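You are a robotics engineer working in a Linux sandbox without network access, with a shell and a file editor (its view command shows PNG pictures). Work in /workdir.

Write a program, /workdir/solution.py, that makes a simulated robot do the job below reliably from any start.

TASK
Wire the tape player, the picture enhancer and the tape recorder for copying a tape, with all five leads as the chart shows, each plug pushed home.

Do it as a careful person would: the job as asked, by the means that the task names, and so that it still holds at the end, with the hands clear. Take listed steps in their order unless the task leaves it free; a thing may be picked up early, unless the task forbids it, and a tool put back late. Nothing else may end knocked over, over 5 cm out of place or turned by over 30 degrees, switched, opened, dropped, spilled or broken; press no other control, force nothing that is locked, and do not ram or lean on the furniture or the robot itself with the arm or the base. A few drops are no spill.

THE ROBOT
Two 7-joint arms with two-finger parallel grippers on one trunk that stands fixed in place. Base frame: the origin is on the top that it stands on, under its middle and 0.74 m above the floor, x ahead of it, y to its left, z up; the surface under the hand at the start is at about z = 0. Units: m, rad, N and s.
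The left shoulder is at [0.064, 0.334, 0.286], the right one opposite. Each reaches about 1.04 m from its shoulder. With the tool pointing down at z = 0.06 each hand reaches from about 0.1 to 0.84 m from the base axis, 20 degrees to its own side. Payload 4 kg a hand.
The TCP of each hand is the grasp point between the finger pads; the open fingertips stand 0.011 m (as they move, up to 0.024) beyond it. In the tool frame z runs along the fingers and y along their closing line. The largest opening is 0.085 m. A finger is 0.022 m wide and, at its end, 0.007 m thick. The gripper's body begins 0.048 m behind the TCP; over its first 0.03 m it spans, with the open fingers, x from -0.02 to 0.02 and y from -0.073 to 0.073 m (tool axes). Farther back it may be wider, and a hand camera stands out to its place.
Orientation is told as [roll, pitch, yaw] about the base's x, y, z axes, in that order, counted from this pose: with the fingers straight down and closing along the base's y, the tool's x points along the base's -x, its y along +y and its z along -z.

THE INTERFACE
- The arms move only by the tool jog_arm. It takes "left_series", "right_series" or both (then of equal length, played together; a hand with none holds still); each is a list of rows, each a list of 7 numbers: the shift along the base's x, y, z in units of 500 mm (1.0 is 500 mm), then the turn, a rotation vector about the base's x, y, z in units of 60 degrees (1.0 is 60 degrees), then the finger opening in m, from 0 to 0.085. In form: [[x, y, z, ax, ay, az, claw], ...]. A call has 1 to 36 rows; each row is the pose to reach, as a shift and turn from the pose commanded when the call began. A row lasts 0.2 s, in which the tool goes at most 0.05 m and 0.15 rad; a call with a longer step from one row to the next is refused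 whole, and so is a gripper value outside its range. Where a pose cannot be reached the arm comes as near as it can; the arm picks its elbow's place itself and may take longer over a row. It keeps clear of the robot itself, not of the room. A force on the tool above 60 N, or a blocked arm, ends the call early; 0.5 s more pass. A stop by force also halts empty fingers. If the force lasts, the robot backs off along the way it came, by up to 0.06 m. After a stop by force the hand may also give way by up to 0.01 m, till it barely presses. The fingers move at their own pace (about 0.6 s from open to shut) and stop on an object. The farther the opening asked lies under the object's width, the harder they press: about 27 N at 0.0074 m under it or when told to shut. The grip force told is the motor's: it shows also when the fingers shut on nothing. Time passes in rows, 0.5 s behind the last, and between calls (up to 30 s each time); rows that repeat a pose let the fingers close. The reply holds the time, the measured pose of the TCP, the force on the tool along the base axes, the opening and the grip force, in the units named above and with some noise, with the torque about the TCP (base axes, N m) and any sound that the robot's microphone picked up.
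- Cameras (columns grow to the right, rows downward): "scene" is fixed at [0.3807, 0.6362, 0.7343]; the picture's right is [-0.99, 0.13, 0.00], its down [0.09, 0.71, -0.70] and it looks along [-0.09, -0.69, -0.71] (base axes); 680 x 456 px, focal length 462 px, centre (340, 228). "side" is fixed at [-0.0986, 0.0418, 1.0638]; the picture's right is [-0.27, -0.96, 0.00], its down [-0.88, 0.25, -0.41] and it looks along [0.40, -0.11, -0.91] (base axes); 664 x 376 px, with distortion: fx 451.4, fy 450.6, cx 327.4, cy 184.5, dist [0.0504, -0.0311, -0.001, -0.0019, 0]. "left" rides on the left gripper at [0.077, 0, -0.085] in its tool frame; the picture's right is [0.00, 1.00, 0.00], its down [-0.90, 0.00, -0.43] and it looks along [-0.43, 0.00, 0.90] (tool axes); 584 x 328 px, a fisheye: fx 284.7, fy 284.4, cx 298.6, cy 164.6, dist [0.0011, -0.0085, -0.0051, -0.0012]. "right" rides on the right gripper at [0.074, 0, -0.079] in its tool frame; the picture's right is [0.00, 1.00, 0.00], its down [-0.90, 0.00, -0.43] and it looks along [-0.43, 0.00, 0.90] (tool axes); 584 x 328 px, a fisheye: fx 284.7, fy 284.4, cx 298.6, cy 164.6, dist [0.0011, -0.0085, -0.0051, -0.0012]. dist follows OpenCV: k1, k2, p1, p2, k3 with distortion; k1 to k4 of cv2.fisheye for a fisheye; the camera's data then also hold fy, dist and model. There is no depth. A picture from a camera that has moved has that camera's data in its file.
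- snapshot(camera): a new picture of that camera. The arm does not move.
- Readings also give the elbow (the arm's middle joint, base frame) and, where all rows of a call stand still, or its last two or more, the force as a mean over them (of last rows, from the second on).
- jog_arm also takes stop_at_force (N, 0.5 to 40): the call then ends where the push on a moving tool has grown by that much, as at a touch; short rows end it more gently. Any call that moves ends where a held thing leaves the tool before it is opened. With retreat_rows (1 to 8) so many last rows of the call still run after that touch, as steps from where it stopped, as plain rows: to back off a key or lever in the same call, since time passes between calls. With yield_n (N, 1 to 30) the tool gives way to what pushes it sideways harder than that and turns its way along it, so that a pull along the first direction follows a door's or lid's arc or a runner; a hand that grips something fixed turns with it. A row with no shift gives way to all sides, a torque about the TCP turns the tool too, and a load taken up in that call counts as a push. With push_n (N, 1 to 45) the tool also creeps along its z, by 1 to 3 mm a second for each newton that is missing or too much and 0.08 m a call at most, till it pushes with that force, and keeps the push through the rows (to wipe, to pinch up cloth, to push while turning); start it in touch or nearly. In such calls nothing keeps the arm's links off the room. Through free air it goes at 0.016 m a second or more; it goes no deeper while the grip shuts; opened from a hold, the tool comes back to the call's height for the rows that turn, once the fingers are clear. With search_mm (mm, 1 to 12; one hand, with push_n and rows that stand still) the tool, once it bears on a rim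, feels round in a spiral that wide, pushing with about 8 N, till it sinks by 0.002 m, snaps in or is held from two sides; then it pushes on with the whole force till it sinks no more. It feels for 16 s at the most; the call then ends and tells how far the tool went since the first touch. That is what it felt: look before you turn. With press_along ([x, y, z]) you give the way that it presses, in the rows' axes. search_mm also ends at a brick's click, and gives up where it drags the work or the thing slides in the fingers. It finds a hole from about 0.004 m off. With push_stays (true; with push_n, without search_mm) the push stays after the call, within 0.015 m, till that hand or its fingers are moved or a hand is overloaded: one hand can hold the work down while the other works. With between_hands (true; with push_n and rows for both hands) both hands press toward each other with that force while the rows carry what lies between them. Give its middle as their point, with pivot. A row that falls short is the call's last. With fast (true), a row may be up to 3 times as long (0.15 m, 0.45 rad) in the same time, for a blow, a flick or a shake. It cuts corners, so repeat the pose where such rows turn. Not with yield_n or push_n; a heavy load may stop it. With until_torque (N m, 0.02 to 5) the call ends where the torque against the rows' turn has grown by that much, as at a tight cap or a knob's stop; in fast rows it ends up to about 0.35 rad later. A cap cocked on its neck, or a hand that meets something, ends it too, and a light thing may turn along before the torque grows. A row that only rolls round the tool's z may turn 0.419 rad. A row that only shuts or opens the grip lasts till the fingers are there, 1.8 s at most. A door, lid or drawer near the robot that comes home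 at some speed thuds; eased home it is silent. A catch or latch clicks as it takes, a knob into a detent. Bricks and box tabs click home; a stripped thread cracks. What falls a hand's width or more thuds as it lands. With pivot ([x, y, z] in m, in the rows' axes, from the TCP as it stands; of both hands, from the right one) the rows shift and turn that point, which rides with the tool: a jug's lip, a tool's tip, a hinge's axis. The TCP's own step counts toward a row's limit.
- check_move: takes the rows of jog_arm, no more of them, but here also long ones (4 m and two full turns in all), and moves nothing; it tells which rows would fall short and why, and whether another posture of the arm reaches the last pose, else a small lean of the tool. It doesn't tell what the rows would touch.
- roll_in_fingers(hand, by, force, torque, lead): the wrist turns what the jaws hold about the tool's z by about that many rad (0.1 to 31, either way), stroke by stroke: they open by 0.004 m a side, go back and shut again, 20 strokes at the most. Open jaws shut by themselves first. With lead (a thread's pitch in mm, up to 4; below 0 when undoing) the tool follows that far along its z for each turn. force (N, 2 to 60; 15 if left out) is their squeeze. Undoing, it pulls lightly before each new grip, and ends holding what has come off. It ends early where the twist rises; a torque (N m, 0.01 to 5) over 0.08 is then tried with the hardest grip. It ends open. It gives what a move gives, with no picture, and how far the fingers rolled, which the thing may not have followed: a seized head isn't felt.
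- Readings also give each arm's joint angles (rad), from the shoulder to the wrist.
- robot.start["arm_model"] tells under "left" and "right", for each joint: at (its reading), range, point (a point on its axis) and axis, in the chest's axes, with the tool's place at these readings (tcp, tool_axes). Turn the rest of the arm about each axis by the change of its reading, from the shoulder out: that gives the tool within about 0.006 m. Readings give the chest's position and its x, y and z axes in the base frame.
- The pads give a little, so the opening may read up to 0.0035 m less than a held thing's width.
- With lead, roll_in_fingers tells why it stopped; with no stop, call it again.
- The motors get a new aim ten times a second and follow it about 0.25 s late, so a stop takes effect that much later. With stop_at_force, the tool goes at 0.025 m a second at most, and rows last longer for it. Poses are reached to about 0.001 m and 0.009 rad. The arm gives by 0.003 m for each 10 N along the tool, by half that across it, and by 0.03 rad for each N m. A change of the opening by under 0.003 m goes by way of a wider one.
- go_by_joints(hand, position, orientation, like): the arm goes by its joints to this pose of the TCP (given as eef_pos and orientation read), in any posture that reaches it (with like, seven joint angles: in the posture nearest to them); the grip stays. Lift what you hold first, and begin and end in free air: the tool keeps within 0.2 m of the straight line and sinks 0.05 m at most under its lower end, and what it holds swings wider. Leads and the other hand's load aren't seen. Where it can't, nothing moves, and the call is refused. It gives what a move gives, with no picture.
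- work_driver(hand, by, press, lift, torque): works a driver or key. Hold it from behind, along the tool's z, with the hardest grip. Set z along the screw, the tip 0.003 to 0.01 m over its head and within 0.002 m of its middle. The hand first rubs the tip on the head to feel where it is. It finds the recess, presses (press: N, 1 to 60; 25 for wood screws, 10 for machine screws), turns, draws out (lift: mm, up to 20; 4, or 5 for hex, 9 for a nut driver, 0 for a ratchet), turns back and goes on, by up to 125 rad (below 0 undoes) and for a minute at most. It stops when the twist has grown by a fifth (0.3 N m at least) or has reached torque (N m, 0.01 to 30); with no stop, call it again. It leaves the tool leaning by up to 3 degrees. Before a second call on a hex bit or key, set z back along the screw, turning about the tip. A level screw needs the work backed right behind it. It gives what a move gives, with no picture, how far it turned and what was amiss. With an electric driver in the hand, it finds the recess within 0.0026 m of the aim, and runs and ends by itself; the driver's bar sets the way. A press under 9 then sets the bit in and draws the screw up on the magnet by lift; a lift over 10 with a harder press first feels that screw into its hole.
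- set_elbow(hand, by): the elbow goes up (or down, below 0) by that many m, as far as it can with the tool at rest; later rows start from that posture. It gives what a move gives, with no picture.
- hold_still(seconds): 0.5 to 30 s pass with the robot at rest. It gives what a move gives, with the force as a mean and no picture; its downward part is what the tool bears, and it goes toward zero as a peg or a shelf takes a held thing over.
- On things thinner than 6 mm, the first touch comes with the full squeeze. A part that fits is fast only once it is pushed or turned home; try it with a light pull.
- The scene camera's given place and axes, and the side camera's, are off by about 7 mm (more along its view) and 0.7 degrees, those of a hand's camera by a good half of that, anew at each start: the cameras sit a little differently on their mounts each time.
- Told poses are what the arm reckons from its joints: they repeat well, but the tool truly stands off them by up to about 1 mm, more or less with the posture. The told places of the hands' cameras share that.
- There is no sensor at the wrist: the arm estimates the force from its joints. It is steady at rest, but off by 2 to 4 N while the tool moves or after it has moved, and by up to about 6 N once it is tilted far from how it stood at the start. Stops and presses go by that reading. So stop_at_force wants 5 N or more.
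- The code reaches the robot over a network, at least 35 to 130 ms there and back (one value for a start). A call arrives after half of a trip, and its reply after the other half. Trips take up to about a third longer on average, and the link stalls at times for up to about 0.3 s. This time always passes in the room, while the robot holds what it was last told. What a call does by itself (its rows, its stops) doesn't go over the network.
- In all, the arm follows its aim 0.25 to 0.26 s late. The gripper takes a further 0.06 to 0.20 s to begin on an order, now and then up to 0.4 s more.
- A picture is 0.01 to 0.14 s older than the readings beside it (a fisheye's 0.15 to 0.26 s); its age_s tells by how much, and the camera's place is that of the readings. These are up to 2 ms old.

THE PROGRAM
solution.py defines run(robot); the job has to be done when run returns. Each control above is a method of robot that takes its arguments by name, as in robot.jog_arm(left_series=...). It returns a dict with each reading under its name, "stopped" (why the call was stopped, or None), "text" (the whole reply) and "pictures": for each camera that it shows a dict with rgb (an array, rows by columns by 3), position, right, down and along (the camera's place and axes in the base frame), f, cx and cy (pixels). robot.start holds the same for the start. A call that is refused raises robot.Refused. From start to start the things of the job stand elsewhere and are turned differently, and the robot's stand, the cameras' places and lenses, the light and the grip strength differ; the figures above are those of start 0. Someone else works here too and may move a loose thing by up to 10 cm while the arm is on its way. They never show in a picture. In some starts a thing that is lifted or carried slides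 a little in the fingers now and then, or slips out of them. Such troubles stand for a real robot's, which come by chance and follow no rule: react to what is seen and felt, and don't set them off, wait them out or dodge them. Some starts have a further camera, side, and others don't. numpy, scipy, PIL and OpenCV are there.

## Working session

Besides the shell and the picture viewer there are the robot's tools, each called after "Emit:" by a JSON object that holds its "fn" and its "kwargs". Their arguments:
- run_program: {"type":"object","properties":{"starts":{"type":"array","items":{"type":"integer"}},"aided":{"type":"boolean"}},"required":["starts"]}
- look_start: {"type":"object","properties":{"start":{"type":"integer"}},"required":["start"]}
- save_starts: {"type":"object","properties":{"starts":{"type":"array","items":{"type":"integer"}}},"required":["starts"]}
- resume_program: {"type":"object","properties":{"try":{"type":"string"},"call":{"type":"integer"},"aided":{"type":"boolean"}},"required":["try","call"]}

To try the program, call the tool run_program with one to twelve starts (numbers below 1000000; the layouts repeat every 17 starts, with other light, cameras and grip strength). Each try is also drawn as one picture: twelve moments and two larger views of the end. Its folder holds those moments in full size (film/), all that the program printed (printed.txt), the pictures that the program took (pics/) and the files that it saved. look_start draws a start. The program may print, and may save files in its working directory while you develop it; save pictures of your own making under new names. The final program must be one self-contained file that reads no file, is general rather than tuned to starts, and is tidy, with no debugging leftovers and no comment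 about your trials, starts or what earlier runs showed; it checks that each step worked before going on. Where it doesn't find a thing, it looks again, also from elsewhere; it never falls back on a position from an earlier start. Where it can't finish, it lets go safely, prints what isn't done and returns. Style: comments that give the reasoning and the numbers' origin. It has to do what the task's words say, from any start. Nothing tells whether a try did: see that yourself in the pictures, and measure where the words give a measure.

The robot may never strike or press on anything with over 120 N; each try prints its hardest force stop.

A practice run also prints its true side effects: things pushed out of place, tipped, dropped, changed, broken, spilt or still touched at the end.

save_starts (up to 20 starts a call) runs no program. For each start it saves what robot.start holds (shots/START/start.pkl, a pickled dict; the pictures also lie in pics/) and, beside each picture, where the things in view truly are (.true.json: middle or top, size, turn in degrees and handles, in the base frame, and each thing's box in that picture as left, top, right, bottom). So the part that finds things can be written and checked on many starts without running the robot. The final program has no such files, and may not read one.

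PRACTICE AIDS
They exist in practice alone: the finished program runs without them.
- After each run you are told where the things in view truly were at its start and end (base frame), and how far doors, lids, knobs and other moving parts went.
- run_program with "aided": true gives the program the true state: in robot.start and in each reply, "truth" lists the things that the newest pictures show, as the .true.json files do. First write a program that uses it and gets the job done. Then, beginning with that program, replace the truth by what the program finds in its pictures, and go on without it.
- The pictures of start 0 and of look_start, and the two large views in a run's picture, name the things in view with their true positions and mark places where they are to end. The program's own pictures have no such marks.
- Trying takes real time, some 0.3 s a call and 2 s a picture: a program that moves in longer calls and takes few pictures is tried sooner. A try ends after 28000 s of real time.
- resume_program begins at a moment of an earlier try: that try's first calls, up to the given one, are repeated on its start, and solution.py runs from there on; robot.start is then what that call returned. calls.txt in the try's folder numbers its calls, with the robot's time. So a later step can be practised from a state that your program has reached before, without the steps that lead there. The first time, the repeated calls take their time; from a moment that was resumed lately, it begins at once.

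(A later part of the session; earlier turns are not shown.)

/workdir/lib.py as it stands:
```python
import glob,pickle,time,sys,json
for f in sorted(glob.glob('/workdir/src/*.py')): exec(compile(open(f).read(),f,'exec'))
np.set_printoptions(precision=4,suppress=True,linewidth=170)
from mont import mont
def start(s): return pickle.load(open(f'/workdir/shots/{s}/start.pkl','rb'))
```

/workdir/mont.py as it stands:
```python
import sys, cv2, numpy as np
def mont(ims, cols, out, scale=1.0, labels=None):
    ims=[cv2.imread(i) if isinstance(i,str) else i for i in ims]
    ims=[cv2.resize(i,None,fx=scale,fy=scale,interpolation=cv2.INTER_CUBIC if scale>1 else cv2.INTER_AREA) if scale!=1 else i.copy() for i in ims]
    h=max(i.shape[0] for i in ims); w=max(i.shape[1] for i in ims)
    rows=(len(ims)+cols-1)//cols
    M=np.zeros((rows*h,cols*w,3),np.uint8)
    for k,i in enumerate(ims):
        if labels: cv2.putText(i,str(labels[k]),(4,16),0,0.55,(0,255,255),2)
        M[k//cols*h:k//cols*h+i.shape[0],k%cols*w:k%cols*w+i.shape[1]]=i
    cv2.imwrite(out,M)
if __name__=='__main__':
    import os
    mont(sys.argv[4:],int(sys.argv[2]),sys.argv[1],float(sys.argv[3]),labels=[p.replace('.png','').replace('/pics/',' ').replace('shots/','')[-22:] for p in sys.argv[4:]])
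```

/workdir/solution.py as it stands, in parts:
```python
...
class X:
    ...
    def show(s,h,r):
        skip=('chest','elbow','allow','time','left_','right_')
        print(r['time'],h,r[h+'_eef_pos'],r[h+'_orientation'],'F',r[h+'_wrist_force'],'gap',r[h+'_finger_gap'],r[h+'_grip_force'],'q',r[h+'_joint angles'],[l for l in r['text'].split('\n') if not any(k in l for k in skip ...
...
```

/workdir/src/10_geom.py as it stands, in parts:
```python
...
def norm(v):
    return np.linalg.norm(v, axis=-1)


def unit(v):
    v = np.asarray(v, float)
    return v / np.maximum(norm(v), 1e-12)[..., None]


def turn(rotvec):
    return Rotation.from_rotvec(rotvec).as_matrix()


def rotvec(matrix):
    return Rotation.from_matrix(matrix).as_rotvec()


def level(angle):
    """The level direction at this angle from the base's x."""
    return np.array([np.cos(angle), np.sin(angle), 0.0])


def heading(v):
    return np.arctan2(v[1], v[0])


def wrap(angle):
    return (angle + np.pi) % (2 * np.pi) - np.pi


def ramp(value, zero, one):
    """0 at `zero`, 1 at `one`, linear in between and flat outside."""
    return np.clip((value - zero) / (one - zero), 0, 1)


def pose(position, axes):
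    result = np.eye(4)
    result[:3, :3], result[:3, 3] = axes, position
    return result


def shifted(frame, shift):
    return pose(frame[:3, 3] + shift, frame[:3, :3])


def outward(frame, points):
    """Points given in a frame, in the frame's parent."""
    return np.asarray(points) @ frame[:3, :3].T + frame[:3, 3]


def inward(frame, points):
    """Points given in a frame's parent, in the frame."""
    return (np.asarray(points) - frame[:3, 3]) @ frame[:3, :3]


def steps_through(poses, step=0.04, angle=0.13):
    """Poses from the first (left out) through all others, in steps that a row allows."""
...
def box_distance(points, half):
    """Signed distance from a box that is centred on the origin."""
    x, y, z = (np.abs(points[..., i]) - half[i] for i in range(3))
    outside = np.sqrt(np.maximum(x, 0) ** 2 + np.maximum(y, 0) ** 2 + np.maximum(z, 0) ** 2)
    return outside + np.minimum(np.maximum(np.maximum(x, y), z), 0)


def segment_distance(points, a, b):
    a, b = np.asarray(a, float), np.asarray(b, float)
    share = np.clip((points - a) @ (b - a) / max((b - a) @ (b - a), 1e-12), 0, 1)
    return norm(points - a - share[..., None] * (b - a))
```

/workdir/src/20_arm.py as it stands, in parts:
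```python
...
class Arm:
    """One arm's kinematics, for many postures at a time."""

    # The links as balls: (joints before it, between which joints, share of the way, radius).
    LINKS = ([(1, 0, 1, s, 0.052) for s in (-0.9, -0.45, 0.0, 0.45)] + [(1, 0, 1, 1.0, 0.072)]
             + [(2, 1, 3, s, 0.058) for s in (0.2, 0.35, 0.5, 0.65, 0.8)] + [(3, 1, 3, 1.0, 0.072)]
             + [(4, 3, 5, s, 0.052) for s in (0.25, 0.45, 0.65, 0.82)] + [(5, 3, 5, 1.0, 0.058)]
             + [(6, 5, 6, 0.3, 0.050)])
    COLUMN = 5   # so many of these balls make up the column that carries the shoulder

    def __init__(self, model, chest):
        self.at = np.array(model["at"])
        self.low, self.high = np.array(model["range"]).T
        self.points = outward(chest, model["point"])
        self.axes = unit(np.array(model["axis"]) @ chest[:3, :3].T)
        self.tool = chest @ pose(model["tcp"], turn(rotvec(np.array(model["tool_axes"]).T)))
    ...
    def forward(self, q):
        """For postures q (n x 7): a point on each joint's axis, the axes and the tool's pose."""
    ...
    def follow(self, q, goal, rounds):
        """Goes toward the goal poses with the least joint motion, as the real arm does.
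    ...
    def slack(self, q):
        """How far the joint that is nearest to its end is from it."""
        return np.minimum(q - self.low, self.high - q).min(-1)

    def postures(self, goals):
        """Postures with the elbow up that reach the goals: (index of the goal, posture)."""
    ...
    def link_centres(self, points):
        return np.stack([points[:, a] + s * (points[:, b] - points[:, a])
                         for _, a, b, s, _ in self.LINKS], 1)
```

```bash
cd /workdir; cat > src/30_view.py <<'E'


# ---------------------------------------------------------------------------------------------
# Pictures
# ---------------------------------------------------------------------------------------------

def sample(image, pixels):
    """The image's values at these (column, row) places, interpolated; 0 outside."""
    flat = np.asarray(pixels, np.float32).reshape(-1, 2)
    width = 1024   # cv2.remap takes no long lists, so they are folded
    grid = np.zeros((len(flat) // width + 1, width, 2), np.float32)
    grid.reshape(-1, 2)[:len(flat)] = flat
    values = cv2.remap(image, grid, None, cv2.INTER_LINEAR).reshape(-1, *image.shape[2:])
    return values[:len(flat)].reshape(np.shape(pixels)[:-1] + image.shape[2:])


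class View:
    """A picture with its camera's model."""

    def __init__(self, picture, camera):
        self.camera = camera
        self.rgb = picture["rgb"].astype(np.float32)
        axes = np.c_[picture["right"], picture["down"], picture["along"]]
        self.told = pose(picture["position"], turn(rotvec(axes)))
        self.focal = np.array([picture["f"], picture.get("fy", picture["f"])])
        self.centre = np.array([picture["cx"], picture["cy"]])
        self.fisheye = picture.get("model") == "fisheye"
        self.dist = picture.get("dist", np.zeros(5))

    @property
    def frame(self):
        return self.told @ self.camera.correction

    def project(self, points):
        x, y, z = np.moveaxis(inward(self.frame, points), -1, 0)
        radius = np.hypot(x, y) + 1e-12
        if self.fisheye:
            angle = np.minimum(np.arctan2(radius, z), 1.4)
            scale = angle * np.polyval([*self.dist[::-1], 1], angle ** 2) / radius
            u, v = x * scale, y * scale
        else:
            k1, k2, p1, p2, k3 = self.dist
            z = np.maximum(z, radius / 1.4)   # keeps what is beside or behind out of the picture
            x, y, r2 = x / z, y / z, (radius / z) ** 2
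            scale = 1 + r2 * (k1 + r2 * (k2 + r2 * k3))
            u = x * scale + 2 * p1 * x * y + p2 * (r2 + 2 * x * x)
            v = y * scale + p1 * (r2 + 2 * y * y) + 2 * p2 * x * y
        return np.stack([u, v], -1) * self.focal + self.centre

    def colour_at(self, points):
        return sample(self.rgb, self.project(points))


class Camera:
    """What is learnt about a camera: how it really sits on its mount, and its colour cast."""

    def __init__(self, name):
        self.name = name
        self.correction = np.eye(4)
E
cat > src/40_sockets.py <<'E'


# ---------------------------------------------------------------------------------------------
# Sockets and devices
# ---------------------------------------------------------------------------------------------

class Device:
    def __init__(self, name, x, y, yaw):
        self.name = name
        self.size, self.sockets = np.array(DEVICES[name][0]), DEVICES[name][1]
        self.place = np.array([x, y, yaw])
        self.frame = pose([x, y, 0], turn(EZ * yaw))

    def socket(self, label):
        return outward(self.frame, [SOCKET_INSET - self.size[0] / 2, self.sockets[label][1],
                                    self.size[2]])

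    def distance(self, points):
        return box_distance(inward(self.frame, points), self.size * [0.5, 0.5, 1])


def ring_colour(rgb):
    r, g, b = rgb
    if b > 1.15 * r:
        return "blue"
    if g < 0.6 * r or g - b < 0.5 * (r - g) > 0.12 * r:
        return "red"
    return "yellow" if b < 0.55 * r else "white"


def find_rings(view, height):
    """Bright rings of a socket's size on dark ground at this height: (place, colour)."""
    cell = 0.0015
    x, y = np.mgrid[0.15:0.72:cell, -0.7:0.7:cell]
    plane = np.stack([x, y, np.full_like(x, height)], -1)
    top = view.colour_at(plane)
    radius = np.hypot(*np.mgrid[-11:12, -11:12]) * cell
    ring = ((radius > 0.004) & (radius < RING_RADIUS)).astype(np.float32)
    # Brightness shows the white ring; strength of colour shows the others even under glare.
    shown = 2 * top.max(2) - top.min(2)
    match = cv2.matchTemplate(shown, cv2.GaussianBlur(ring, (0, 0), 1.0), cv2.TM_CCOEFF_NORMED)
    middle = (radius > 0.0055) & (radius < RING_RADIUS - 0.002)
    peaks = np.argwhere((match > 0.72) & (match == ndimage.maximum_filter(match, 15)))
    colours = [top[i:i + 23, j:j + 23][middle].mean(0) for i, j in peaks]
    return [(plane[i + 11, j + 11], ring_colour(rgb))
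            for (i, j), rgb in zip(peaks, colours) if rgb.max() > 35]


def fit_device(name, rings):
    """The device's place that most rings agree with; None if no two do.
    The order of the colours tells the player from the recorder."""
    model = Device(name, 0, 0, 0)
    sockets = [(model.socket(label), colour) for label, (colour, _) in model.sockets.items()]
    best, best_score = None, 0
    for (a, colour_a), (b, colour_b) in itertools.combinations(sockets, 2):
        for (p, colour_p), (q, colour_q) in itertools.permutations(rings, 2):
            if (colour_p, colour_q) != (colour_a, colour_b) or abs(norm(p - q) - norm(a - b)) > 0.005:
                continue
            yaw = wrap(heading(p - q) - heading(a - b))
            if abs(yaw) > 0.8:   # the fronts face the robot
                continue
            device = Device(name, *((p + q) / 2 - turn(EZ * yaw) @ (a + b) / 2)[:2], yaw)
            score = sum(np.sqrt(sum(ramp(norm(outward(device.frame, s) - r), 0.016, 0)
                                    for r, seen in rings if seen == colour))
                        for s, colour in sockets)
            if score > best_score:
                best, best_score = device, score
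    return best


def ring_centre(view, guess, least=0.5):
    """The middle of the ring near `guess`, from its outer edge; None if under the share
    `least` of that edge shows. A plug or a cable may cover the rest."""
    angles = np.linspace(0, 2 * np.pi, 64, endpoint=False)
    spokes = np.c_[np.cos(angles), np.sin(angles), 0 * angles]
    centre = np.array(guess, float)
    for reach in (0.007, 0.003, 0.002):
        radii = RING_RADIUS + np.arange(-reach, reach, 0.0002)
        rgb = view.colour_at(centre + spokes[:, None] * radii[:, None])
        fall = -ndimage.gaussian_filter1d(rgb.max(2), 2, axis=1, order=1, mode="nearest")
        weight = np.maximum(fall - 0.6 * fall.max(1, keepdims=True), 0) + 1e-9
        weight *= np.abs(np.arange(len(radii)) - fall.argmax(1)[:, None]) < 8
        edge = centre + spokes * (weight @ radii / weight.sum(1))[:, None]
        edge = edge[fall.max(1) > 1.0]
        if len(edge) < least * len(spokes):
            return None
        grid = np.linspace(-reach, reach, 21)
        tries = centre + np.stack(np.meshgrid(grid, grid, [0.0]), -1).reshape(-1, 3)
        votes = ramp(np.abs(norm(edge - tries[:, None]) - RING_RADIUS), 0.0012, 0).sum(1)
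        centre, radius = tries[votes.argmax()], RING_RADIUS
        for tolerance in (0.001, 0.0006, 0.0005):
            near = edge[np.abs(norm(edge - centre) - radius) < tolerance]
            rows = np.r_[np.c_[unit(near - centre)[:, :2], np.ones(len(near))], [[0, 0, 2]]]
            step = np.linalg.lstsq(rows, np.r_[norm(near - centre) - RING_RADIUS, 0], rcond=None)[0]
            centre, radius = centre + [*step[:2], 0], RING_RADIUS + step[2]
    return centre if len(near) >= least * len(spokes) else None


def calibrate(views, devices):
    """Fits the hand cameras' mounts and the devices' places to the rings in views from many
    sides. Gives the devices, and the mean miss in pixels."""
    cameras = list({view.camera.name: view.camera for view in views}.values())
    sightings = []
    for view in views:
        found = [(name, label, ring_centre(view, device.socket(label), 0.7))
                 for name, device in devices.items() for label in device.sockets]
        found = [(name, label, view.project(at)) for name, label, at in found if at is not None]
        if found:
            sightings.append((view, found))

    def unpack(x):
        for camera, error in zip(cameras, x[3 * len(devices):].reshape(-1, 6)):
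            camera.correction = pose(error[:3], turn(error[3:]))
        return {name: Device(name, *x[3 * i:3 * i + 3]) for i, name in enumerate(devices)}

    def misses(x):
        placed = unpack(x)
        parts = [(view.project([placed[name].socket(label) for name, label, _ in found])
                  - [pixel for *_, pixel in found]).ravel() for view, found in sightings]
        # The mounts are said to be off by some 4 mm and 0.4 degrees, a ring's middle is good
        # to some 0.4 pixels.
        mounts = 0.4 * x[3 * len(devices):] / np.tile([0.004] * 3 + [0.007] * 3, len(cameras))
        return np.concatenate(parts + [mounts])

    first = np.concatenate([d.place for d in devices.values()] + [np.zeros(6 * len(cameras))])
    fit = least_squares(misses, first, loss="soft_l1", f_scale=0.7, x_scale=0.01)
    return unpack(fit.x), np.abs(fit.fun).mean()
E
cat > t1.py <<'E'
from lib import *
for s in range(20):
    st=start(s); t=time.time()
    V=[View(st['pictures'][h],Camera(h)) for h in HANDS]
    out=[]
    for n in DEVICES:
        rings=[r for v in V for r in find_rings(v,DEVICES[n][0][2])]
        d=fit_device(n,rings); out.append(None if d is None else (d.place*[1,1,57.3]).round(3))
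    T=[t for t in json.load(open(f'shots/{s}/pics/000_scene.true.json'))['things'] if 'tape' in t['name']]
    print(s,''.join(c[0] for _,c in rings),*out,[(t['name'][5],t['centre'][:2],t['yaw']+90) for t in T],'%.1f'%(time.time()-t))
E
python3 t1.py
```

```text
0 bywwyrryybwwwwyrryyrwyyrbwwww [0.411 0.113 2.863] [ 0.413 -0.344  3.367] [ 0.378 -0.113  1.432] [] 0.4
1 yybwrrwybywwwwyybwrybrwywwww [0.457 0.161 6.912] [ 0.457 -0.288  0.   ] [ 0.414 -0.064  1.432] [('r', [0.462, -0.285], 0.0)] 0.3
2 bwryywrbyywwwwbwryywrbywwww [0.411 0.258 4.333] [ 0.426 -0.185  1.736] [0.403 0.037 1.432] [('p', [0.411, 0.255], 4.0)] 0.3
3 ywyrwbryybwwwwywryryybwwwwr [ 0.515  0.1   -0.855] [ 0.507 -0.349  8.131] [ 0.49  -0.118  0.   ] [] 0.3
4 bwryyywrbywwwwywbrwyyywww [0.497 0.236 2.834] [ 0.524 -0.227  1.736] [ 0.496 -0.003  4.399] [('r', [0.525, -0.235], 1.0)] 0.3
5 yywbrrwwybwwwwbryyywrywbwwww [ 0.508  0.216 -2.49 ] [ 0.506 -0.243 -1.736] [ 0.476 -0.023  0.   ] [('p', [0.507, 0.206], -2.0)] 0.3
6 ybyrwwrywbyywwwwyybyyyrrwywbwwwwy [ 0.51   0.161 -2.526] [ 0.509 -0.289 -3.504] [ 0.475 -0.072 -1.432] [('p', [0.512, 0.151], -3.0)] 0.3
7 yyyyywrbbwwrywwwwyywyrbbwrywwww [0.504 0.259 1.718] [ 0.498 -0.187  1.71 ] [0.463 0.036 4.289] [('r', [0.494, -0.186], 2.0)] 0.3
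8 bwrywwrbyywwwwwyrwrybyyywwww [0.506 0.209 5.195] [ 0.511 -0.247  5.043] [ 0.507 -0.01   1.432] [('r', [0.511, -0.247], 4.0)] 0.3
9 yywyrwbrwybwwwwyyyrbrwywwww [ 0.499  0.174 -0.868] [ 0.513 -0.307  0.   ] [ 0.46  -0.057  4.289] [('r', [0.518, -0.3], 0.0)] 0.3
10 wyrywybwrbwwwwyryywbywrbwwww [ 0.506  0.265 -6.912] [ 0.52  -0.199  2.314] [ 0.477  0.035 -1.432] [('p', [0.508, 0.268], -8.0)] 0.4
11 wybrbwrwyywwwwyybrwwbyyyrwwww [0.511 0.225 0.   ] [ 0.488 -0.248  0.   ] [ 0.481 -0.016  0.   ] [('r', [0.488, -0.252], 0.0)] 0.3
12 ybryywywwbrywwwwbrwyyyyrwbywwww [0.526 0.207 0.   ] [ 0.514 -0.24  -5.195] [ 0.478 -0.001  0.   ] [('p', [0.518, 0.22], 0.0)] 0.3
13 ywrrwybwbyyywwwwyrbrwywbyywwww [ 0.502  0.203 -6.055] [ 0.501 -0.262  0.   ] [ 0.493 -0.022 -1.432] [('r', [0.5, -0.255], 0.0)] 0.3
14 wbyywrwyywwwwbwrywyrbyywwww [0.461 0.311 1.146] [ 0.466 -0.163  0.868] [ 0.463  0.076 12.996] [('p', [0.46, 0.318], 1.0)] 0.3
15 byrwbrwyyyywwwwybrwyyywww [0.437 0.174 0.843] [ 0.441 -0.292 -0.855] [ 0.435 -0.058 11.593] [('r', [0.441, -0.286], -1.0)] 0.3
16 ryybwyrybrwwwwwyyywryywbrwwww [0.515 0.224 1.135] [ 0.517 -0.259  0.   ] [ 0.477 -0.018 -1.432] [('r', [0.517, -0.256], 1.0)] 0.3
17 bywwrryyybywywwwyyywrrybwwwr [0.41  0.11  3.417] [ 0.41  -0.338  3.417] [ 0.375 -0.11   1.432] [] 0.3
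18 yybwrrwybywwwwyyybwbrwyrywwww [0.456 0.146 5.195] [ 0.457 -0.292  0.   ] [ 0.411 -0.073  1.469] [('p', [0.458, 0.157], 6.0)] 0.3
19 bwywybryywwwwbwrywyrbyywwww [0.414 0.253 4.004] [ 0.425 -0.196  1.146] [0.405 0.029 1.432] [] 0.3
```

```bash
cd /workdir; cat > src/60_body.py <<'E'


# ---------------------------------------------------------------------------------------------
# Moving without touching
# ---------------------------------------------------------------------------------------------

WIDE_OPEN = 0.085
JOINT_SLACK = 0.10     # rad; nearer to a joint's end the arm swings its elbow on its own


class Setback(Exception):
    """A step did not work; the caller looks afresh and tries again."""


class Room:
    """What the arms must keep off."""

    def __init__(self, devices):
        self.devices = devices
        # The table is square to the robot and stands in a corner, with the row of devices in
        # the middle of its 1.25 m width. The chart on its stand is right behind them.
        middle = np.mean([d.place[:2] for d in devices.values()], 0)
        self.wall = middle[1] - 0.60
        self.back = middle[0] + 0.20
        self.chart = np.array([middle[0] + 0.19, middle[1], 0.0])

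    def furniture(self, points):
        """Distance from the walls, the chart and the robot's own camera mast with its foot."""
        return np.minimum.reduce([
            points[..., 1] - self.wall, self.back - points[..., 0],
            box_distance(points - self.chart, (0.06, 0.25, 0.38)),
            box_distance(points - [-0.025, 0, 0], (0.10, 0.045, 0.115)),
            segment_distance(points, (-0.01, 0, 0.11), (-0.17, 0, 0.73)) - 0.025,
            norm(points - [-0.14, 0, 0.83]) - 0.10])

    def work(self, points):
        """Distance from the table and the devices."""
        return np.minimum.reduce([points[..., 2]] + [d.distance(points) for d in self.devices.values()])


class Body:
    """The robot: its readings, its cameras, and moves that are checked before they are made."""

    def __init__(self, robot):
        self.robot, self.reading = robot, robot.start
        chest = pose(robot.start["chest position"], np.eye(3))   # the trunk is fixed and upright
        self.arms = {h: Arm(robot.start["arm_model"][h], chest) for h in HANDS}
        self.cameras = {name: Camera(name) for name in robot.start["pictures"]}
        self.opening = {h: WIDE_OPEN for h in HANDS}
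        self.room = None
        self.random = np.random.default_rng(0)

    def tool(self, hand):
        axes = Rotation.from_euler("xyz", self.reading[hand + "_orientation"]).as_matrix()
        return pose(self.reading[hand + "_eef_pos"], axes @ FINGERS_DOWN)

    def joints(self, hand):
        return np.array(self.reading[hand + "_joint angles"])

    def gap(self, hand):
        return self.reading[hand + "_finger_gap"]

    def force(self, hand):
        return np.array(self.reading.get(hand + "_mean force", self.reading[hand + "_wrist_force"]))

    # Checks

    def shape(self, hand, q):
        """The whole arm as balls, the hand coarsely: centres for each posture, and radii."""
        arm = self.arms[hand]
        points, _, tool = arm.forward(q)
        balls = np.array([(0, 0, -0.21, 0.043), (0, 0, -0.16, 0.043), (-0.008, 0, -0.11, 0.05),
                          (0.058, 0.022, -0.153, 0.03), (0.058, -0.022, -0.153, 0.03),
                          (0.08, 0, -0.097, 0.027), (0, 0.04, -0.06, 0.035), (0, -0.04, -0.06, 0.035),
                          (0, 0, -0.005, 0.03)])
        centres = tool[:, None, :3, 3] + balls[:, :3] @ tool[:, :3, :3].transpose(0, 2, 1)
        return (np.concatenate([arm.link_centres(points), centres], 1),
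                np.r_[arm.radii, balls[:, 3]], tool)

    def spare(self, hand, q, other=None):
        """For each posture, the room that is left beyond a safe distance from the furniture,
        from the other arm (at posture `other`) and from the arm's own column; and the same for
        the links above the hand from the table and the devices. Below 0 the posture won't do."""
        centres, radii, _ = self.shape(hand, q)
        links, column = len(Arm.LINKS), Arm.COLUMN
        if other is None:
            other = self.joints(OTHER[hand])
        rival, _, _ = self.shape(OTHER[hand], other[None])
        moving, size = centres[:, column:], radii[column:]
        squares = (moving ** 2).sum(-1)[..., None] + (rival[0] ** 2).sum(-1) - 2 * moving @ rival[0].T
        between = np.sqrt(np.abs(squares)) - size[:, None] - radii
        own = (norm(centres[:, links - 2:, None] - centres[:, None, :column + 2])
               - radii[links - 2:, None] - radii[:column + 2])
        return np.minimum.reduce([
            (self.room.furniture(moving) - size).min(1) - 0.018,
            (self.room.work(centres[:, column:links]) - radii[column:links]).min(1) - 0.02,
            between.min((1, 2)) - 0.025, own.min((1, 2)) - 0.02,
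            0.2 * (self.arms[hand].slack(q) - JOINT_SLACK)])

    def spare_aloft(self, hand, q):
        """The same, and with the hand well above the table, the devices and plugs in them."""
        centres, radii, _ = self.shape(hand, q)
        height = (self.room.work(centres) - radii)[:, len(Arm.LINKS):].min(1)
        return np.minimum(self.spare(hand, q), height - 0.045)

    def rehearse(self, hand, q, paths, other=None):
        """Follows each path of poses from its posture: (least room to spare, last posture)."""
        least = np.full(len(q), np.inf)
        q, alive = q.copy(), np.arange(len(q))
        for k in range(max(map(len, paths), default=0)):
            alive = np.array([i for i in alive if k < len(paths[i]) and least[i] > -0.03], int)
            if not len(alive):
                break
            q[alive], left = self.arms[hand].follow(q[alive], np.array([paths[i][k] for i in alive]), 2)
            spare = np.where(left < 0.003, self.spare(hand, q[alive], other), -1)
            least[alive] = np.minimum(least[alive], spare)
        return least, q

    # Moves

    def jog(self, hand, path, **options):
        """Plays the poses as rows. They are told from the measured pose, so that the arm's
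        small standing error is taken out as well."""
        here = self.tool(hand)
        for first in range(0, len(path), 36):
            part = path[first:first + 36]
            rows = [[*(p[:3, 3] - here[:3, 3]) / 0.5,
                     *rotvec(p[:3, :3] @ here[:3, :3].T) / np.radians(60), self.opening[hand]]
                    for p in part]
            self.reading = self.robot.jog_arm(**{hand + "_series": np.array(rows).tolist()}, **options)
            if self.reading["stopped"]:
                break
            here = part[-1]
        return self.reading["stopped"]

    def move(self, hand, *poses, step=0.04, **options):
        """Goes through the poses on straight lines; ends at rest, ready for a picture."""
        path = steps_through([self.tool(hand), *poses], step)
        q = self.joints(hand)[None]
        # Plans keep the safe distances; the real arm may use up a part of them.
        if self.rehearse(hand, q, [path])[0][0] < min(self.spare(hand, q)[0] - 0.003, -0.012):
            raise Setback("the arm has no room for that move")
        stopped = self.jog(hand, path + path[-1:], **options)
        if not options and (stopped or np.abs(self.tool(hand) - path[-1]).max() > 0.03):
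            raise Setback(f"the {hand} arm did not get there ({stopped})")
        return stopped

    def grip(self, hand, opening):
        self.opening[hand] = opening
        self.jog(hand, [self.tool(hand)] * 2)

    def route(self, hand, goal):
        """Postures that lead to the goal on clear straight lines of the joints; or None."""
        arm, first = self.arms[hand], self.joints(hand)
        floor = min(0, *self.spare_aloft(hand, np.array([first, goal]))) - 0.003

        def clear(a, b):
            line = np.linspace(a, b, int(np.abs(b - a).max() / 0.04) + 2)
            return self.spare_aloft(hand, line).min() >= floor

        def raised(q):
            return arm.follow(q[None], shifted(arm.forward(q[None])[2][0], 0.12 * EZ), 4)[0][0]

        if clear(first, goal):
            return [goal]
        a, b = (up if clear(q, up) else q for q, up in ((first, raised(first)), (goal, raised(goal))))
        for spread in np.linspace(0, 1.2, 250):
            via = np.clip((a + b) / 2 + spread * self.random.normal(size=7), arm.low, arm.high)
            if clear(via, via) and clear(a, via) and clear(via, b):
                return [a] * (not clear(first, via)) + [via] + [b] * (not clear(via, goal)) + [goal]
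        return None

    def travel(self, hand, goal):
        """Takes the empty hand to a posture through free air."""
        arm, route = self.arms[hand], self.route(hand, goal)
        if route is None:
            raise Setback(f"no clear way for the {hand} arm")
        while route:
            line = np.linspace(self.joints(hand), route[0], 13)
            tools = arm.forward(line)[2]
            way = tools[:, :3, 3]
            # Beyond its bounds go_by_joints would take a way of its own, unchecked here.
            if (segment_distance(way, way[0], way[-1]).max() > 0.12
                    or way[:, 2].min() < min(way[0, 2], way[-1, 2]) - 0.035):
                route.insert(0, line[6])
                continue
            target = route.pop(0)
            if np.abs(target - line[0]).max() < 0.01:
                continue
            angles = Rotation.from_matrix(tools[-1, :3, :3] @ FINGERS_DOWN).as_euler("xyz")
            try:
                self.reading = self.robot.go_by_joints(hand=hand, position=way[-1].tolist(),
                                                       orientation=angles.tolist(), like=target.tolist())
            except self.robot.Refused as refusal:
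                raise Setback(f"the {hand} arm refused: {refusal}")
            if self.reading["stopped"] or np.abs(self.joints(hand) - target).max() > 0.4:
                raise Setback(f"the {hand} arm did not get there ({self.reading['stopped']})")

    def view(self, name):
        return View(self.robot.snapshot(camera=name)["pictures"][name], self.cameras[name])
E
cat > exp/dev.py <<'E'


# ======================= development harness (not part of the program) =======================
import pickle, time
np.set_printoptions(precision=4,suppress=True,linewidth=170)
class Spy:
    def __init__(s,robot):
        s.r=robot; s.Refused=robot.Refused; s.start=dict(robot.start); s.n=0; s.last=s.start; s.f=open('log.pkl','wb'); s.verbose=False; s.tag=''
        pickle.dump(('start',0,{},s.start),s.f)
    def __getattr__(s,name):
        def call(**kw):
            r=getattr(s.r,name)(**kw); s.n+=1
            if name=='snapshot':
                r['last']={k:v for k,v in s.last.items() if k not in('pictures','truth','text','arm_model')}; r['tag']=s.tag
                r['pictures'][kw['camera']]['n']=s.n
            elif name!='check_move':
                s.last=r
                h=kw.get('hand') or ('left' if 'left_series' in kw else 'right')
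                extra=[l for l in r['text'].split('\n') if not any(k in l for k in ('chest','allow a turn','time:','left_','right_','so far'))]
                if s.verbose or extra: print('   #%d %.1f'%(s.n,r['time']),name,h,r[h+'_eef_pos'],'F',r.get(h+'_mean force',r[h+'_wrist_force']),'gap',r[h+'_finger_gap'],*(['dq',np.abs(np.array(kw['like'])-r[h+'_joint angles']).max().round(3)] if 'like' in kw else []),*extra)
            pickle.dump((name,s.n,kw,r),s.f); s.f.flush()
            return r
        return call
E
cat >> lib.py <<'E'
def load(run):
    d=sorted(glob.glob('/workdir/runs/%03d_*'%run))[0] if isinstance(run,int) else run
    out=[]
    with open(d+'/log.pkl','rb') as f:
        while True:
            try: out.append(pickle.load(f))
            except Exception: break
    return out
def snaps(run): return {n:(kw['camera'],r['pictures'][kw['camera']],r) for name,n,kw,r in load(run) if name=='snapshot'}
def bgr(p): return np.ascontiguousarray((p['rgb'] if isinstance(p,dict) else p)[...,::-1]).astype(np.uint8)
E
cat > show.py <<'E'
from lib import *
# show.py run cols scale n1 n2 ... (or a-b ranges)
S=snaps(int(sys.argv[1])); ns=[]
for a in sys.argv[4:]:
    if '-' in a: lo,hi=map(int,a.split('-')); ns+=[n for n in S if lo<=n<=hi]
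    else: ns.append(int(a))
mont([bgr(S[n][1]) for n in ns],int(sys.argv[2]),'tmp/a.png',float(sys.argv[3]),labels=['%d %s %s'%(n,S[n][0],S[n][2]['tag']) for n in ns])
E
cat > exp/e2.py <<'E'
def gpose(face,axis,alpha=np.radians(60),depth=0.006,back=0.0155):
    up=unit(EZ-axis*axis[2]); z=axis*np.sin(alpha)-up*np.cos(alpha); x=axis*np.cos(alpha)+up*np.sin(alpha)
    corner=face-axis*back-up*depth
    return pose(corner+x*PAD_HALF-z*PAD_END,np.c_[x,np.cross(z,x),z])
def goto(b,h,goals,score=None):
    i,q=b.arms[h].postures(goals); sp=b.spare_aloft(h,q)
    c=np.abs(q-b.joints(h)).max(1)-30*np.minimum(sp,0.04)
    k=c.argmin(); assert sp[k]>-0.01,sp[k]
    b.travel(h,q[k]); b.jog(h,[b.tool(h)])
def run(robot):
    robot=Spy(robot); robot.verbose=True; b=Body(robot)
    V=[View(robot.start['pictures'][h],b.cameras[h]) for h in HANDS]
    mount={h:np.linalg.inv(b.tool(h))@v.told for h,v in zip(HANDS,V)}
    dev={n:fit_device(n,[r for v in V for r in find_rings(v,DEVICES[n][0][2])]) for n in DEVICES}
    b.room=Room(dev)
    def look(h,eye,target,az):
        a=unit(np.array(target)-eye); r=unit(np.cross(a,level(np.radians(az)))); 
        goto(b,h,[pose(eye,np.c_[r,np.cross(a,r),a])@np.linalg.inv(mount[h])]); v=b.view(h); V.append(v); return v
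    for h,s,n in(('right',-1,'recorder'),('left',1,'player')):
        c=dev[n].socket('SOUND 1')
        if h=='right': goto(b,'left',[pose([0.36,0.34,0.55],turn(-EZ*1.5)@FINGERS_DOWN)])
        look(h,c+[-0.03,0,0.2],c+[0.03,0,0],180-s*15)
        look(h,c+[-0.03,s*0.1,0.2],c+[0,-s*0.04,0],s*100)
        look(h,c+[-0.03,s*0.19,0.13],c+[0,-s*0.05,0],s*90)
        look(h,c+[-0.04,-s*0.08,0.21],c+[-0.02,-s*0.05,0],s*40)
        if h=='right': goto(b,'right',[pose([0.36,-0.34,0.55],turn(EZ*1.5)@FINGERS_DOWN)])
    b.view('left');b.view('left')
    for k in range(3):
        dev,miss=calibrate(V,dev); print(miss,[d.place for d in dev.values()],[(b.cameras[h].correction[:3,3],rotvec(b.cameras[h].correction[:3,:3])) for h in HANDS])
    T=robot.start['truth']
    def plug(col,k):
        P=sorted([t['centre'] for t in T if t['name']==col+' plug'],key=lambda c:-c[1])[k]
        C=np.array([t for t in T if t['name']==col+' lead'][0]['corners']); c=C[norm(C-P).argmin()]
        ax=unit((np.array(P)-c)*[1,1,0]); f=np.array(P)+ax*0.014; f[2]=0.0065; return f,ax
    h='left'; f,ax=plug('yellow',0); G=gpose(f,ax)
    goto(b,h,[shifted(G,0.09*EZ)]); b.grip(h,0.026); b.view(h)
    b.move(h,shifted(G,0.02*EZ)); b.view(h)
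    b.move(h,shifted(G,-0.004*EZ),step=0.002,stop_at_force=6); print('touch dz',b.tool(h)[2,3]-G[2,3])
    b.move(h,shifted(G,0.0005*EZ)); b.view(h)
    b.grip(h,0.0); b.view(h); print(b.tool(h)-G)
    G=b.tool(h); fh,ah=inward(G,f),G[:3,:3].T@ax
    b.move(h,shifted(G,0.05*EZ)); b.view(h)
    S=dev['player'].socket('VIDEO OUT')
    R=turn(np.cross(EZ,ax)*np.pi/2)@G[:3,:3]; I=pose(S-R@fh,R)
    b.move(h,shifted(G,0.13*EZ),shifted(I,0.06*EZ)); b.view(h); b.view('scene'); b.view('side')
    b.move(h,shifted(I,0.02*EZ)); b.view(h)
    look('right',S+[-0.13,-0.14,0.12],S+[0,0,0.04],225)
    b.move(h,shifted(I,0.013*EZ)); b.view(h); b.view('right'); print(b.tool(h)-I)
    pickle.dump((I,S,fh,ah),open('I.pkl','wb'))
    for z in (0.011,0.009,0.007,0.005,0.003,0.001,-0.001,-0.003,-0.005):
        b.jog(h,[shifted(b.tool(h),-0.002*EZ)]*3); print(z,(b.tool(h)-I)[:3,3])
        if abs(b.force(h)[2])>22: break
    b.view(h); b.view('right')
E
cat > mk.sh <<'E'
#!/bin/bash
# mk.sh [exp files]: concatenates the sources (and development extras) into solution.py
cd /workdir; cat src/*.py "$@" > solution.py; python3 -m py_compile solution.py; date
E
chmod +x mk.sh; ./mk.sh exp/dev.py exp/e2.py
```

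```text
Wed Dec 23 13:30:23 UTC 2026
```

Emit:
{"fn": "run_program", "kwargs": {"starts": [12], "aided": true}}

```text
start 12: the program crashed; ended at 0 s after 0 calls; force stops 0; side effects: none; picture: runs/004_start12/film.png
truly, at the start (base frame, m): yellow lead middle [0.363, 0.226, 0.002]; yellow plug middle [0.353, 0.397, 0.007], turned 7.0 degrees; yellow plug middle [0.373, 0.054, 0.007], turned 8.0 degrees; green lead middle [0.388, -0.181, 0.002]; green plug middle [0.393, -0.009, 0.007], turned 3.0 degrees; green plug middle [0.382, -0.352, 0.007], turned 2.0 degrees; white lead middle [0.318, 0.107, 0.002]; white plug middle [0.312, 0.438, 0.007], turned 8.0 degrees; white plug middle [0.325, -0.225, 0.006], turned 2.0 degrees; red lead middle [0.221, 0.012, 0.003]; red plug middle [0.258, 0.341, 0.006], turned -4.0 degrees; red plug middle [0.192, -0.317, 0.006], turned 177.0 degrees; blue lead middle [0.2, -0.066, 0.002]; blue plug middle [0.136, 0.328, 0.007], turned 12.0 degrees; blue plug middle [0.225, -0.457, 0.006], turned -14.0 degrees; tape player middle [0.518, 0.22, 0.038], turned -90.0 degrees
truly, at the end (base frame, m): yellow lead middle [0.363, 0.226, 0.002]; yellow plug middle [0.353, 0.397, 0.007], turned 7.0 degrees; yellow plug middle [0.373, 0.054, 0.007], turned 8.0 degrees; green lead middle [0.388, -0.181, 0.002]; green plug middle [0.393, -0.009, 0.007], turned 3.0 degrees; green plug middle [0.382, -0.352, 0.007], turned 2.0 degrees; white lead middle [0.318, 0.107, 0.002]; white plug middle [0.312, 0.438, 0.007], turned 8.0 degrees; white plug middle [0.325, -0.225, 0.006], turned 2.0 degrees; red lead middle [0.221, 0.012, 0.003]; red plug middle [0.258, 0.341, 0.006], turned -4.0 degrees; red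 plug middle [0.192, -0.317, 0.006], turned 177.0 degrees; blue lead middle [0.2, -0.066, 0.002]; blue plug middle [0.136, 0.328, 0.007], turned 12.0 degrees; blue plug middle [0.225, -0.457, 0.006], turned -14.0 degrees; tape player middle [0.518, 0.22, 0.038], turned -90.0 degrees
Traceback (most recent call last):
  File "solution.py", line 660, in run
    if h=='right': goto(b,'left',[pose([0.36,0.34,0.55],turn(-EZ*1.5)@FINGERS_DOWN)])
                   ~~~~^^^^^^^^^^^^^^^^^^^^^^^^^^^^^^^^^^^^^^^^^^^^^^^^^^^^^^^^^^^^^^
  File "solution.py", line 647, in goto
    k=c.argmin(); assert sp[k]>-0.01,sp[k]
ValueError: attempt to get argmin of an empty sequence
```

```bash
cd /workdir; d=$(ls -d runs/* | tail -1); cut -c1-400 $d/printed.txt | head -62
```

```text
Traceback (most recent call last):
  File "solution.py", line 660, in run
    if h=='right': goto(b,'left',[pose([0.36,0.34,0.55],turn(-EZ*1.5)@FINGERS_DOWN)])
                   ~~~~^^^^^^^^^^^^^^^^^^^^^^^^^^^^^^^^^^^^^^^^^^^^^^^^^^^^^^^^^^^^^^
  File "solution.py", line 647, in goto
    k=c.argmin(); assert sp[k]>-0.01,sp[k]
ValueError: attempt to get argmin of an empty sequence
```

```bash
cd /workdir; cat > mock.py <<'E'
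import sys,runpy,pickle,json,glob,os,numpy as np
from scipy.spatial.transform import Rotation
M=runpy.run_path('/workdir/solution.py'); globals().update({k:v for k,v in M.items() if not k.startswith('__')})
class Mock:
    class Refused(Exception): pass
    def __init__(s,n):
        s.start=pickle.load(open(f'/workdir/shots/{n}/start.pkl','rb'))
        T={}
        for f in glob.glob(f'/workdir/shots/{n}/pics/*.true.json'):
            for t in json.load(open(f))['things']: T[(t['name'],tuple(t['centre']))]=t
        s.start['truth']=list(T.values())
        s.arms={h:Arm(s.start['arm_model'][h],pose(s.start['chest position'],np.eye(3))) for h in HANDS}
        s.q={h:np.array(s.start[h+'_joint angles']) for h in HANDS}; s.t=0; s.g={h:0.085 for h in HANDS}
    def T(s,h): return s.arms[h].forward(s.q[h][None])[2][0]
    def rd(s):
        r=dict(s.start); r['pictures']={}; r['text']=''; r['time']=s.t
        for h in HANDS:
            T=s.T(h); r[h+'_eef_pos']=T[:3,3].round(4).tolist(); r[h+'_orientation']=Rotation.from_matrix(T[:3,:3]@FINGERS_DOWN).as_euler('xyz').tolist(); r[h+'_joint angles']=s.q[h].tolist(); r[h+'_finger_gap']=max(s.g[h],0.011)
        return r
    def jog_arm(s,**kw):
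        for h in HANDS:
            T=s.T(h)
            for row in kw.get(h+'_series',[]):
                s.q[h]=s.arms[h].follow(s.q[h][None],pose(T[:3,3]+np.array(row[:3])*.5,turn(np.array(row[3:6])*np.pi/3)@T[:3,:3]),3)[0][0]; s.t+=0.2; s.g[h]=row[6]
        s.t+=0.6; return s.rd()
    def go_by_joints(s,hand,position,orientation,like):
        s.t+=0.7+np.abs(s.q[hand]-like).max()*2.8; s.q[hand]=np.array(like); return s.rd()
    def hold_still(s,seconds): s.t+=seconds; return s.rd()
    def snapshot(s,camera): return {'pictures':{camera:dict(s.start['pictures'][camera])},'text':'','truth':s.start['truth']}
if __name__=='__main__':
    os.chdir('/workdir/tmp'); run(Mock(int(sys.argv[1])))
E
sed -i "s/goto(b,'left',\[pose(\[0.36,0.34,0.55\].*/b.travel('left',np.array([0,-0.05,0,1.2,0,1.6,1.5]))/; s/goto(b,'right',\[pose(\[0.36,-0.34,0.55\].*/b.travel('right',np.array([0,-0.05,0,1.2,0,1.6,1.5]))/" exp/e2.py; ./mk.sh exp/dev.py exp/e2.py; time python3 mock.py 12 | cut -c1-150 | head -50
```

```text
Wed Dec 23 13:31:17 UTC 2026
   #1 3.4 go_by_joints left [0.444, 0.3288, 0.5483] F [0.0, 0.0, 0.0] gap 0.085 dq 0.0 
   #2 5.5 go_by_joints right [0.4927, -0.1999, 0.1808] F [0.0, 0.0, 0.0] gap 0.085 dq 0.0 
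   #3 6.3 jog_arm right [0.4927, -0.1999, 0.1808] F [0.0, 0.0, 0.0] gap 0.085 
   #5 7.8 go_by_joints right [0.4927, -0.1999, 0.3008] F [0.0, 0.0, 0.0] gap 0.085 dq 0.0 
   #6 10.3 go_by_joints right [0.5795, -0.3527, 0.7558] F [0.0, 0.0, 0.0] gap 0.085 dq 0.0 
   #7 12.9 go_by_joints right [-0.0068, -0.4505, 1.1639] F [0.0, 0.0, 0.0] gap 0.085 dq 0.0 
   #8 16.6 go_by_joints right [0.5346, -0.2396, 0.9587] F [0.0, 0.0, 0.0] gap 0.085 dq 0.0 
   #9 18.8 go_by_joints right [0.6059, -0.17, 0.598] F [0.0, 0.0, 0.0] gap 0.085 dq 0.0 
   #10 21.0 go_by_joints right [0.4482, -0.222, 0.3264] F [0.0, 0.0, 0.0] gap 0.085 dq 0.0 
   #11 22.7 go_by_joints right [0.4482, -0.222, 0.2064] F [0.0, 0.0, 0.0] gap 0.085 dq 0.0 
   #12 23.5 jog_arm right [0.4482, -0.222, 0.2064] F [0.0, 0.0, 0.0] gap 0.085 
   #14 26.4 go_by_joints right [0.5095, -0.0001, 0.5015] F [0.0, 0.0, 0.0] gap 0.085 dq 0.0 
   #15 29.4 go_by_joints right [0.5028, -0.0384, 0.7569] F [0.0, 0.0, 0.0] gap 0.085 dq 0.0 
   #16 32.5 go_by_joints right [0.6198, -0.3212, 0.3986] F [0.0, 0.0, 0.0] gap 0.085 dq 0.0 
   #17 35.7 go_by_joints right [0.4363, -0.2897, 0.3016] F [0.0, 0.0, 0.0] gap 0.085 dq 0.0 
   #18 37.5 go_by_joints right [0.4363, -0.2897, 0.1816] F [0.0, 0.0, 0.0] gap 0.085 dq 0.0 
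   #19 38.3 jog_arm right [0.4363, -0.2897, 0.1816] F [0.0, 0.0, 0.0] gap 0.085 
   #21 43.0 go_by_joints right [0.4066, -0.1251, 0.1737] F [0.0, 0.0, 0.0] gap 0.085 dq 0.0 
   #22 43.8 jog_arm right [0.4066, -0.1251, 0.1737] F [0.0, 0.0, 0.0] gap 0.085 
   #24 52.8 go_by_joints right [0.444, -0.3285, 0.5483] F [0.0, 0.0, 0.0] gap 0.085 dq 0.0 
   #25 56.6 go_by_joints left [0.5035, 0.2234, 0.1794] F [0.0, 0.0, 0.0] gap 0.085 dq 0.0 
   #26 57.4 jog_arm left [0.5035, 0.2234, 0.1794] F [0.0, 0.0, 0.0] gap 0.085 
   #28 60.6 go_by_joints left [0.3768, 0.1352, 0.1475] F [0.0, 0.0, 0.0] gap 0.085 dq 0.0 
   #29 63.5 go_by_joints left [0.4915, 0.0545, 0.1947] F [0.0, 0.0, 0.0] gap 0.085 dq 0.0 
   #30 66.4 go_by_joints left [0.4588, 0.243, 0.2054] F [0.0, 0.0, 0.0] gap 0.085 dq 0.0 
   #31 67.2 jog_arm left [0.4588, 0.243, 0.2054] F [0.0, 0.0, 0.0] gap 0.085 
   #33 68.9 go_by_joints left [0.4588, 0.243, 0.3254] F [0.0, 0.0, 0.0] gap 0.085 dq 0.0 
   #34 75.2 go_by_joints left [0.6282, 0.1952, 0.6992] F [0.0, 0.0, 0.0] gap 0.085 dq 0.0 
   #35 77.5 go_by_joints left [0.6194, 0.3858, 0.4028] F [0.0, 0.0, 0.0] gap 0.085 dq 0.0 
   #36 79.9 go_by_joints left [0.4466, 0.3102, 0.3018] F [0.0, 0.0, 0.0] gap 0.085 dq 0.0 
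   #37 81.6 go_by_joints left [0.4466, 0.3102, 0.1818] F [0.0, 0.0, 0.0] gap 0.085 dq 0.0 
   #38 82.4 jog_arm left [0.4466, 0.3102, 0.1818] F [0.0, 0.0, 0.0] gap 0.085 
   #40 85.2 go_by_joints left [0.3503, 0.2372, 0.1254] F [0.0, 0.0, 0.0] gap 0.085 dq 0.0 
   #41 87.9 go_by_joints left [0.4159, 0.1464, 0.1716] F [0.0, 0.0, 0.0] gap 0.085 dq 0.0 
   #42 88.7 jog_arm left [0.4159, 0.1464, 0.1716] F [0.0, 0.0, 0.0] gap 0.085 
0.047093721743462054 [array([0.5202, 0.2163, 0.002 ]), array([ 0.5122, -0.2368, -0.0628]), array([0.4828, 0.0022, 0.0091])] [(array([0.0009, 0.0033, 0
0.04928581599560259 [array([0.5196, 0.2166, 0.0044]), array([ 0.5119, -0.2368, -0.0618]), array([0.4825, 0.0022, 0.0101])] [(array([0.0013, 0.0032, 0.
0.04681050086163462 [array([0.5196, 0.2166, 0.0043]), array([ 0.5119, -0.2368, -0.0618]), array([0.4825, 0.0022, 0.0103])] [(array([0.0013, 0.0032, 0.
   #46 90.4 go_by_joints left [0.4025, 0.2673, 0.2359] F [0.0, 0.0, 0.0] gap 0.085 dq 0.0 
   #47 92.6 go_by_joints left [0.3538, 0.3804, 0.1119] F [0.0, 0.0, 0.0] gap 0.085 dq 0.0 
   #48 93.4 jog_arm left [0.3538, 0.3804, 0.1119] F [0.0, 0.0, 0.0] gap 0.085 
   #49 94.4 jog_arm left [0.3538, 0.3804, 0.1119] F [0.0, 0.0, 0.0] gap 0.026 Traceback (most recent call last):
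  File "/workdir/mock.py", line 31, in <module>
    os.chdir('/workdir/tmp'); run(Mock(int(sys.argv[1])))
                              ~~~^^^^^^^^^^^^^^^^^^^^^^^^
  File "/workdir/solution.py", line 676, in run
    b.move(h,shifted(G,0.02*EZ)); b.view(h)
    ~~~~~~^^^^^^^^^^^^^^^^^^^^^^
  File "/workdir/solution.py", line 558, in move
    raise Setback("the arm has no room for that move")
<run_path>.Setback: the arm has no room for that move

real	0m3.013s
user	0m3.033s
sys	0m0.151s
```

```bash
cd /workdir; cat > ed.py <<'E'
import re
def sub(f,a,b,n=1):
    f=f if '/' in f else __import__('glob').glob('/workdir/src/'+f+'*')[0]
    s=open(f).read(); assert s.count(a)>=1,('missing',a[:70]); assert n!=1 or s.count(a)==1,('many',a[:70]); open(f,'w').write(s.replace(a,b))
def between(f,a,b,new):
    """replaces from a up to (not including) b"""
    f=f if '/' in f else __import__('glob').glob('/workdir/src/'+f+'*')[0]
    s=open(f).read(); i=s.index(a); j=len(s) if b is None else s.index(b,i+1); open(f,'w').write(s[:i]+new+s[j:])
E
python3 - <<'E'
from ed import *
between('60','    def route(self, hand, goal):','        while route:','''    def route(self, hand, goals):
        """Postures that lead on clear straight lines of the joints to one of the goals, the
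        earlier the better; or None."""
        arm, first = self.arms[hand], self.joints(hand)

        def clear(*corners):
            line = np.concatenate([np.linspace(a, b, int(np.abs(b - a).max() / 0.04) + 2)
                                   for a, b in zip(corners, corners[1:])])
            spare = self.spare_aloft(hand, line)
            # An end that is itself close to something may be left or reached, no more.
            count = np.arange(len(line))
            allowed = np.minimum(min(0, spare[0]) * ramp(count, 16, 8),
                                 min(0, spare[-1]) * ramp(count[::-1], 16, 8))
            return (spare >= allowed - 0.003).all()

        def raised(q):
            return arm.follow(q[None], shifted(arm.forward(q[None])[2][0], 0.12 * EZ), 4)[0][0]

        for goal in goals:
            if clear(first, goal):
                return [goal]
        for goal in goals:
            a, b = raised(first), raised(goal)
            for vias in ([a], [b], [a, b]):
                if clear(first, *vias, goal):
                    return vias + [goal]
        for goal in goals[:3]:
            a, b = raised(first), raised(goal)
            vias = (a + (b - a) * self.random.uniform(0.2, 0.8, (1500, 1))
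                    + self.random.normal(size=(1500, 7)) * self.random.uniform(0.1, 0.8, (1500, 1)))
            vias = vias[self.spare_aloft(hand, vias) > 0.01]
            weight = np.array([2, 3, 2, 2, 1, 1, 0.5])   # roughly how much of the arm a joint swings
            for via in vias[np.argsort(norm((vias - a) * weight) + norm((vias - b) * weight))[:600:3]]:
                for corners in ([via], [a, via, b]):
                    if clear(first, *corners, goal):
                        return corners + [goal]
        return None

    def travel(self, hand, *goals):
        """Takes the empty hand through free air to one of these postures."""
        arm, route = self.arms[hand], self.route(hand, goals)
        if route is None:
            raise Setback(f"no clear way for the {hand} arm")
''')
sub('20','(6, 5, 6, 0.3, 0.050)','(6, 5, 6, 0.3, 0.045)')
sub('60','radii[column:links]).min(1) - 0.02','radii[column:links]).min(1) - 0.008')
sub('60','''            points[..., 1] - self.wall, self.back - points[..., 0],
''','''            points[..., 1] - self.wall, self.back - 0.15 * ramp(points[..., 2], 0.55, 0.75) - points[..., 0],
''')
sub('60','"""Distance from the walls, the chart and the robot\'s own camera mast with its foot."""','"""Distance from the walls (a lamp hangs high on the back one), the chart and the robot\'s\n        own camera mast with its foot and head."""')
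sub('exp/e2.py','''        a=unit(np.array(target)-eye); r=unit(np.cross(a,level(np.radians(az)))); 
        goto(b,h,[pose(eye,np.c_[r,np.cross(a,r),a])@np.linalg.inv(mount[h])]);''','''        a=unit(np.array(target)-eye); rs=[unit(np.cross(a,level(np.radians(az+d)))) for d in (-15,0,15)]
        goto(b,h,[pose(eye,np.c_[r,np.cross(a,r),a])@np.linalg.inv(mount[h]) for r in rs]);''')
sub('exp/e2.py','''s*100)''','''-s*120)''')
sub('exp/e2.py','''c+[-0.03,s*0.19,0.13],c+[0,-s*0.05,0],s*90)''','''c+[-0.03,s*0.14,0.15],c+[0,-s*0.05,0],-s*90)''')
sub('exp/e2.py','''c+[0.03,0,0],180-s*15)''','''c+[0.03,0,0],s*15)''')
sub('exp/e2.py','''-s*0.05,0],s*40)''','''-s*0.05,0],s*90)''')
sub('exp/e2.py','''S+[0,0,0.04],225)''','''S+[0,0,0.04],45)''')
sub('exp/e2.py','[0,-0.05,0,1.2,0,1.6,1.5]','[0,-0.15,0,1.25,0,1.8,1.5]',2)
E
./mk.sh exp/dev.py exp/e2.py; time python3 mock.py 12 | cut -c1-70 | grep -v jog_arm | head -50
```

```text
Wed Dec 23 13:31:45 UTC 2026
   #1 3.4 go_by_joints left [0.3513, 0.3288, 0.5439] F [0.0, 0.0, 0.0]
   #2 7.1 go_by_joints right [0.377, 0.0802, 0.2636] F [0.0, 0.0, 0.0]
   #3 10.9 go_by_joints right [0.4357, -0.1937, 0.1637] F [0.0, 0.0, 0
   #6 15.4 go_by_joints right [0.541, -0.0956, 0.1793] F [0.0, 0.0, 0.
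   #7 19.2 go_by_joints right [0.4584, -0.2737, 0.2917] F [0.0, 0.0, 0
   #8 20.5 go_by_joints right [0.4584, -0.2737, 0.1717] F [0.0, 0.0, 0Traceback (most recent call last):
  File "/workdir/mock.py", line 31, in <module>
    os.chdir('/workdir/tmp'); run(Mock(int(sys.argv[1])))
                              ~~~^^^^^^^^^^^^^^^^^^^^^^^^
  File "/workdir/solution.py", line 681, in run
    look(h,c+[-0.03,s*0.14,0.15],c+[0,-s*0.05,0],-s*90)
    ~~~~^^^^^^^^^^^^^^^^^^^^^^^^^^^^^^^^^^^^^^^^^^^^^^^
  File "/workdir/solution.py", line 675, in look
    goto(b,h,[pose(eye,np.c_[r,np.cross(a,r),a])@np.linalg.inv(mount[h]) for r in rs]); v=b.view(h); V.append(v); return v
    ~~~~^^^^^^^^^^^^^^^^^^^^^^^^^^^^^^^^^^^^^^^^^^^^^^^^^^^^^^^^^^^^^^^^^^^^^^^^^^^^^^
  File "/workdir/solution.py", line 665, in goto
    k=c.argmin(); assert sp[k]>-0.01,sp[k]
                         ^^^^^^^^^^^
AssertionError: -0.04334346190869069

real	0m1.212s
user	0m0.973s
sys	0m0.194s
```

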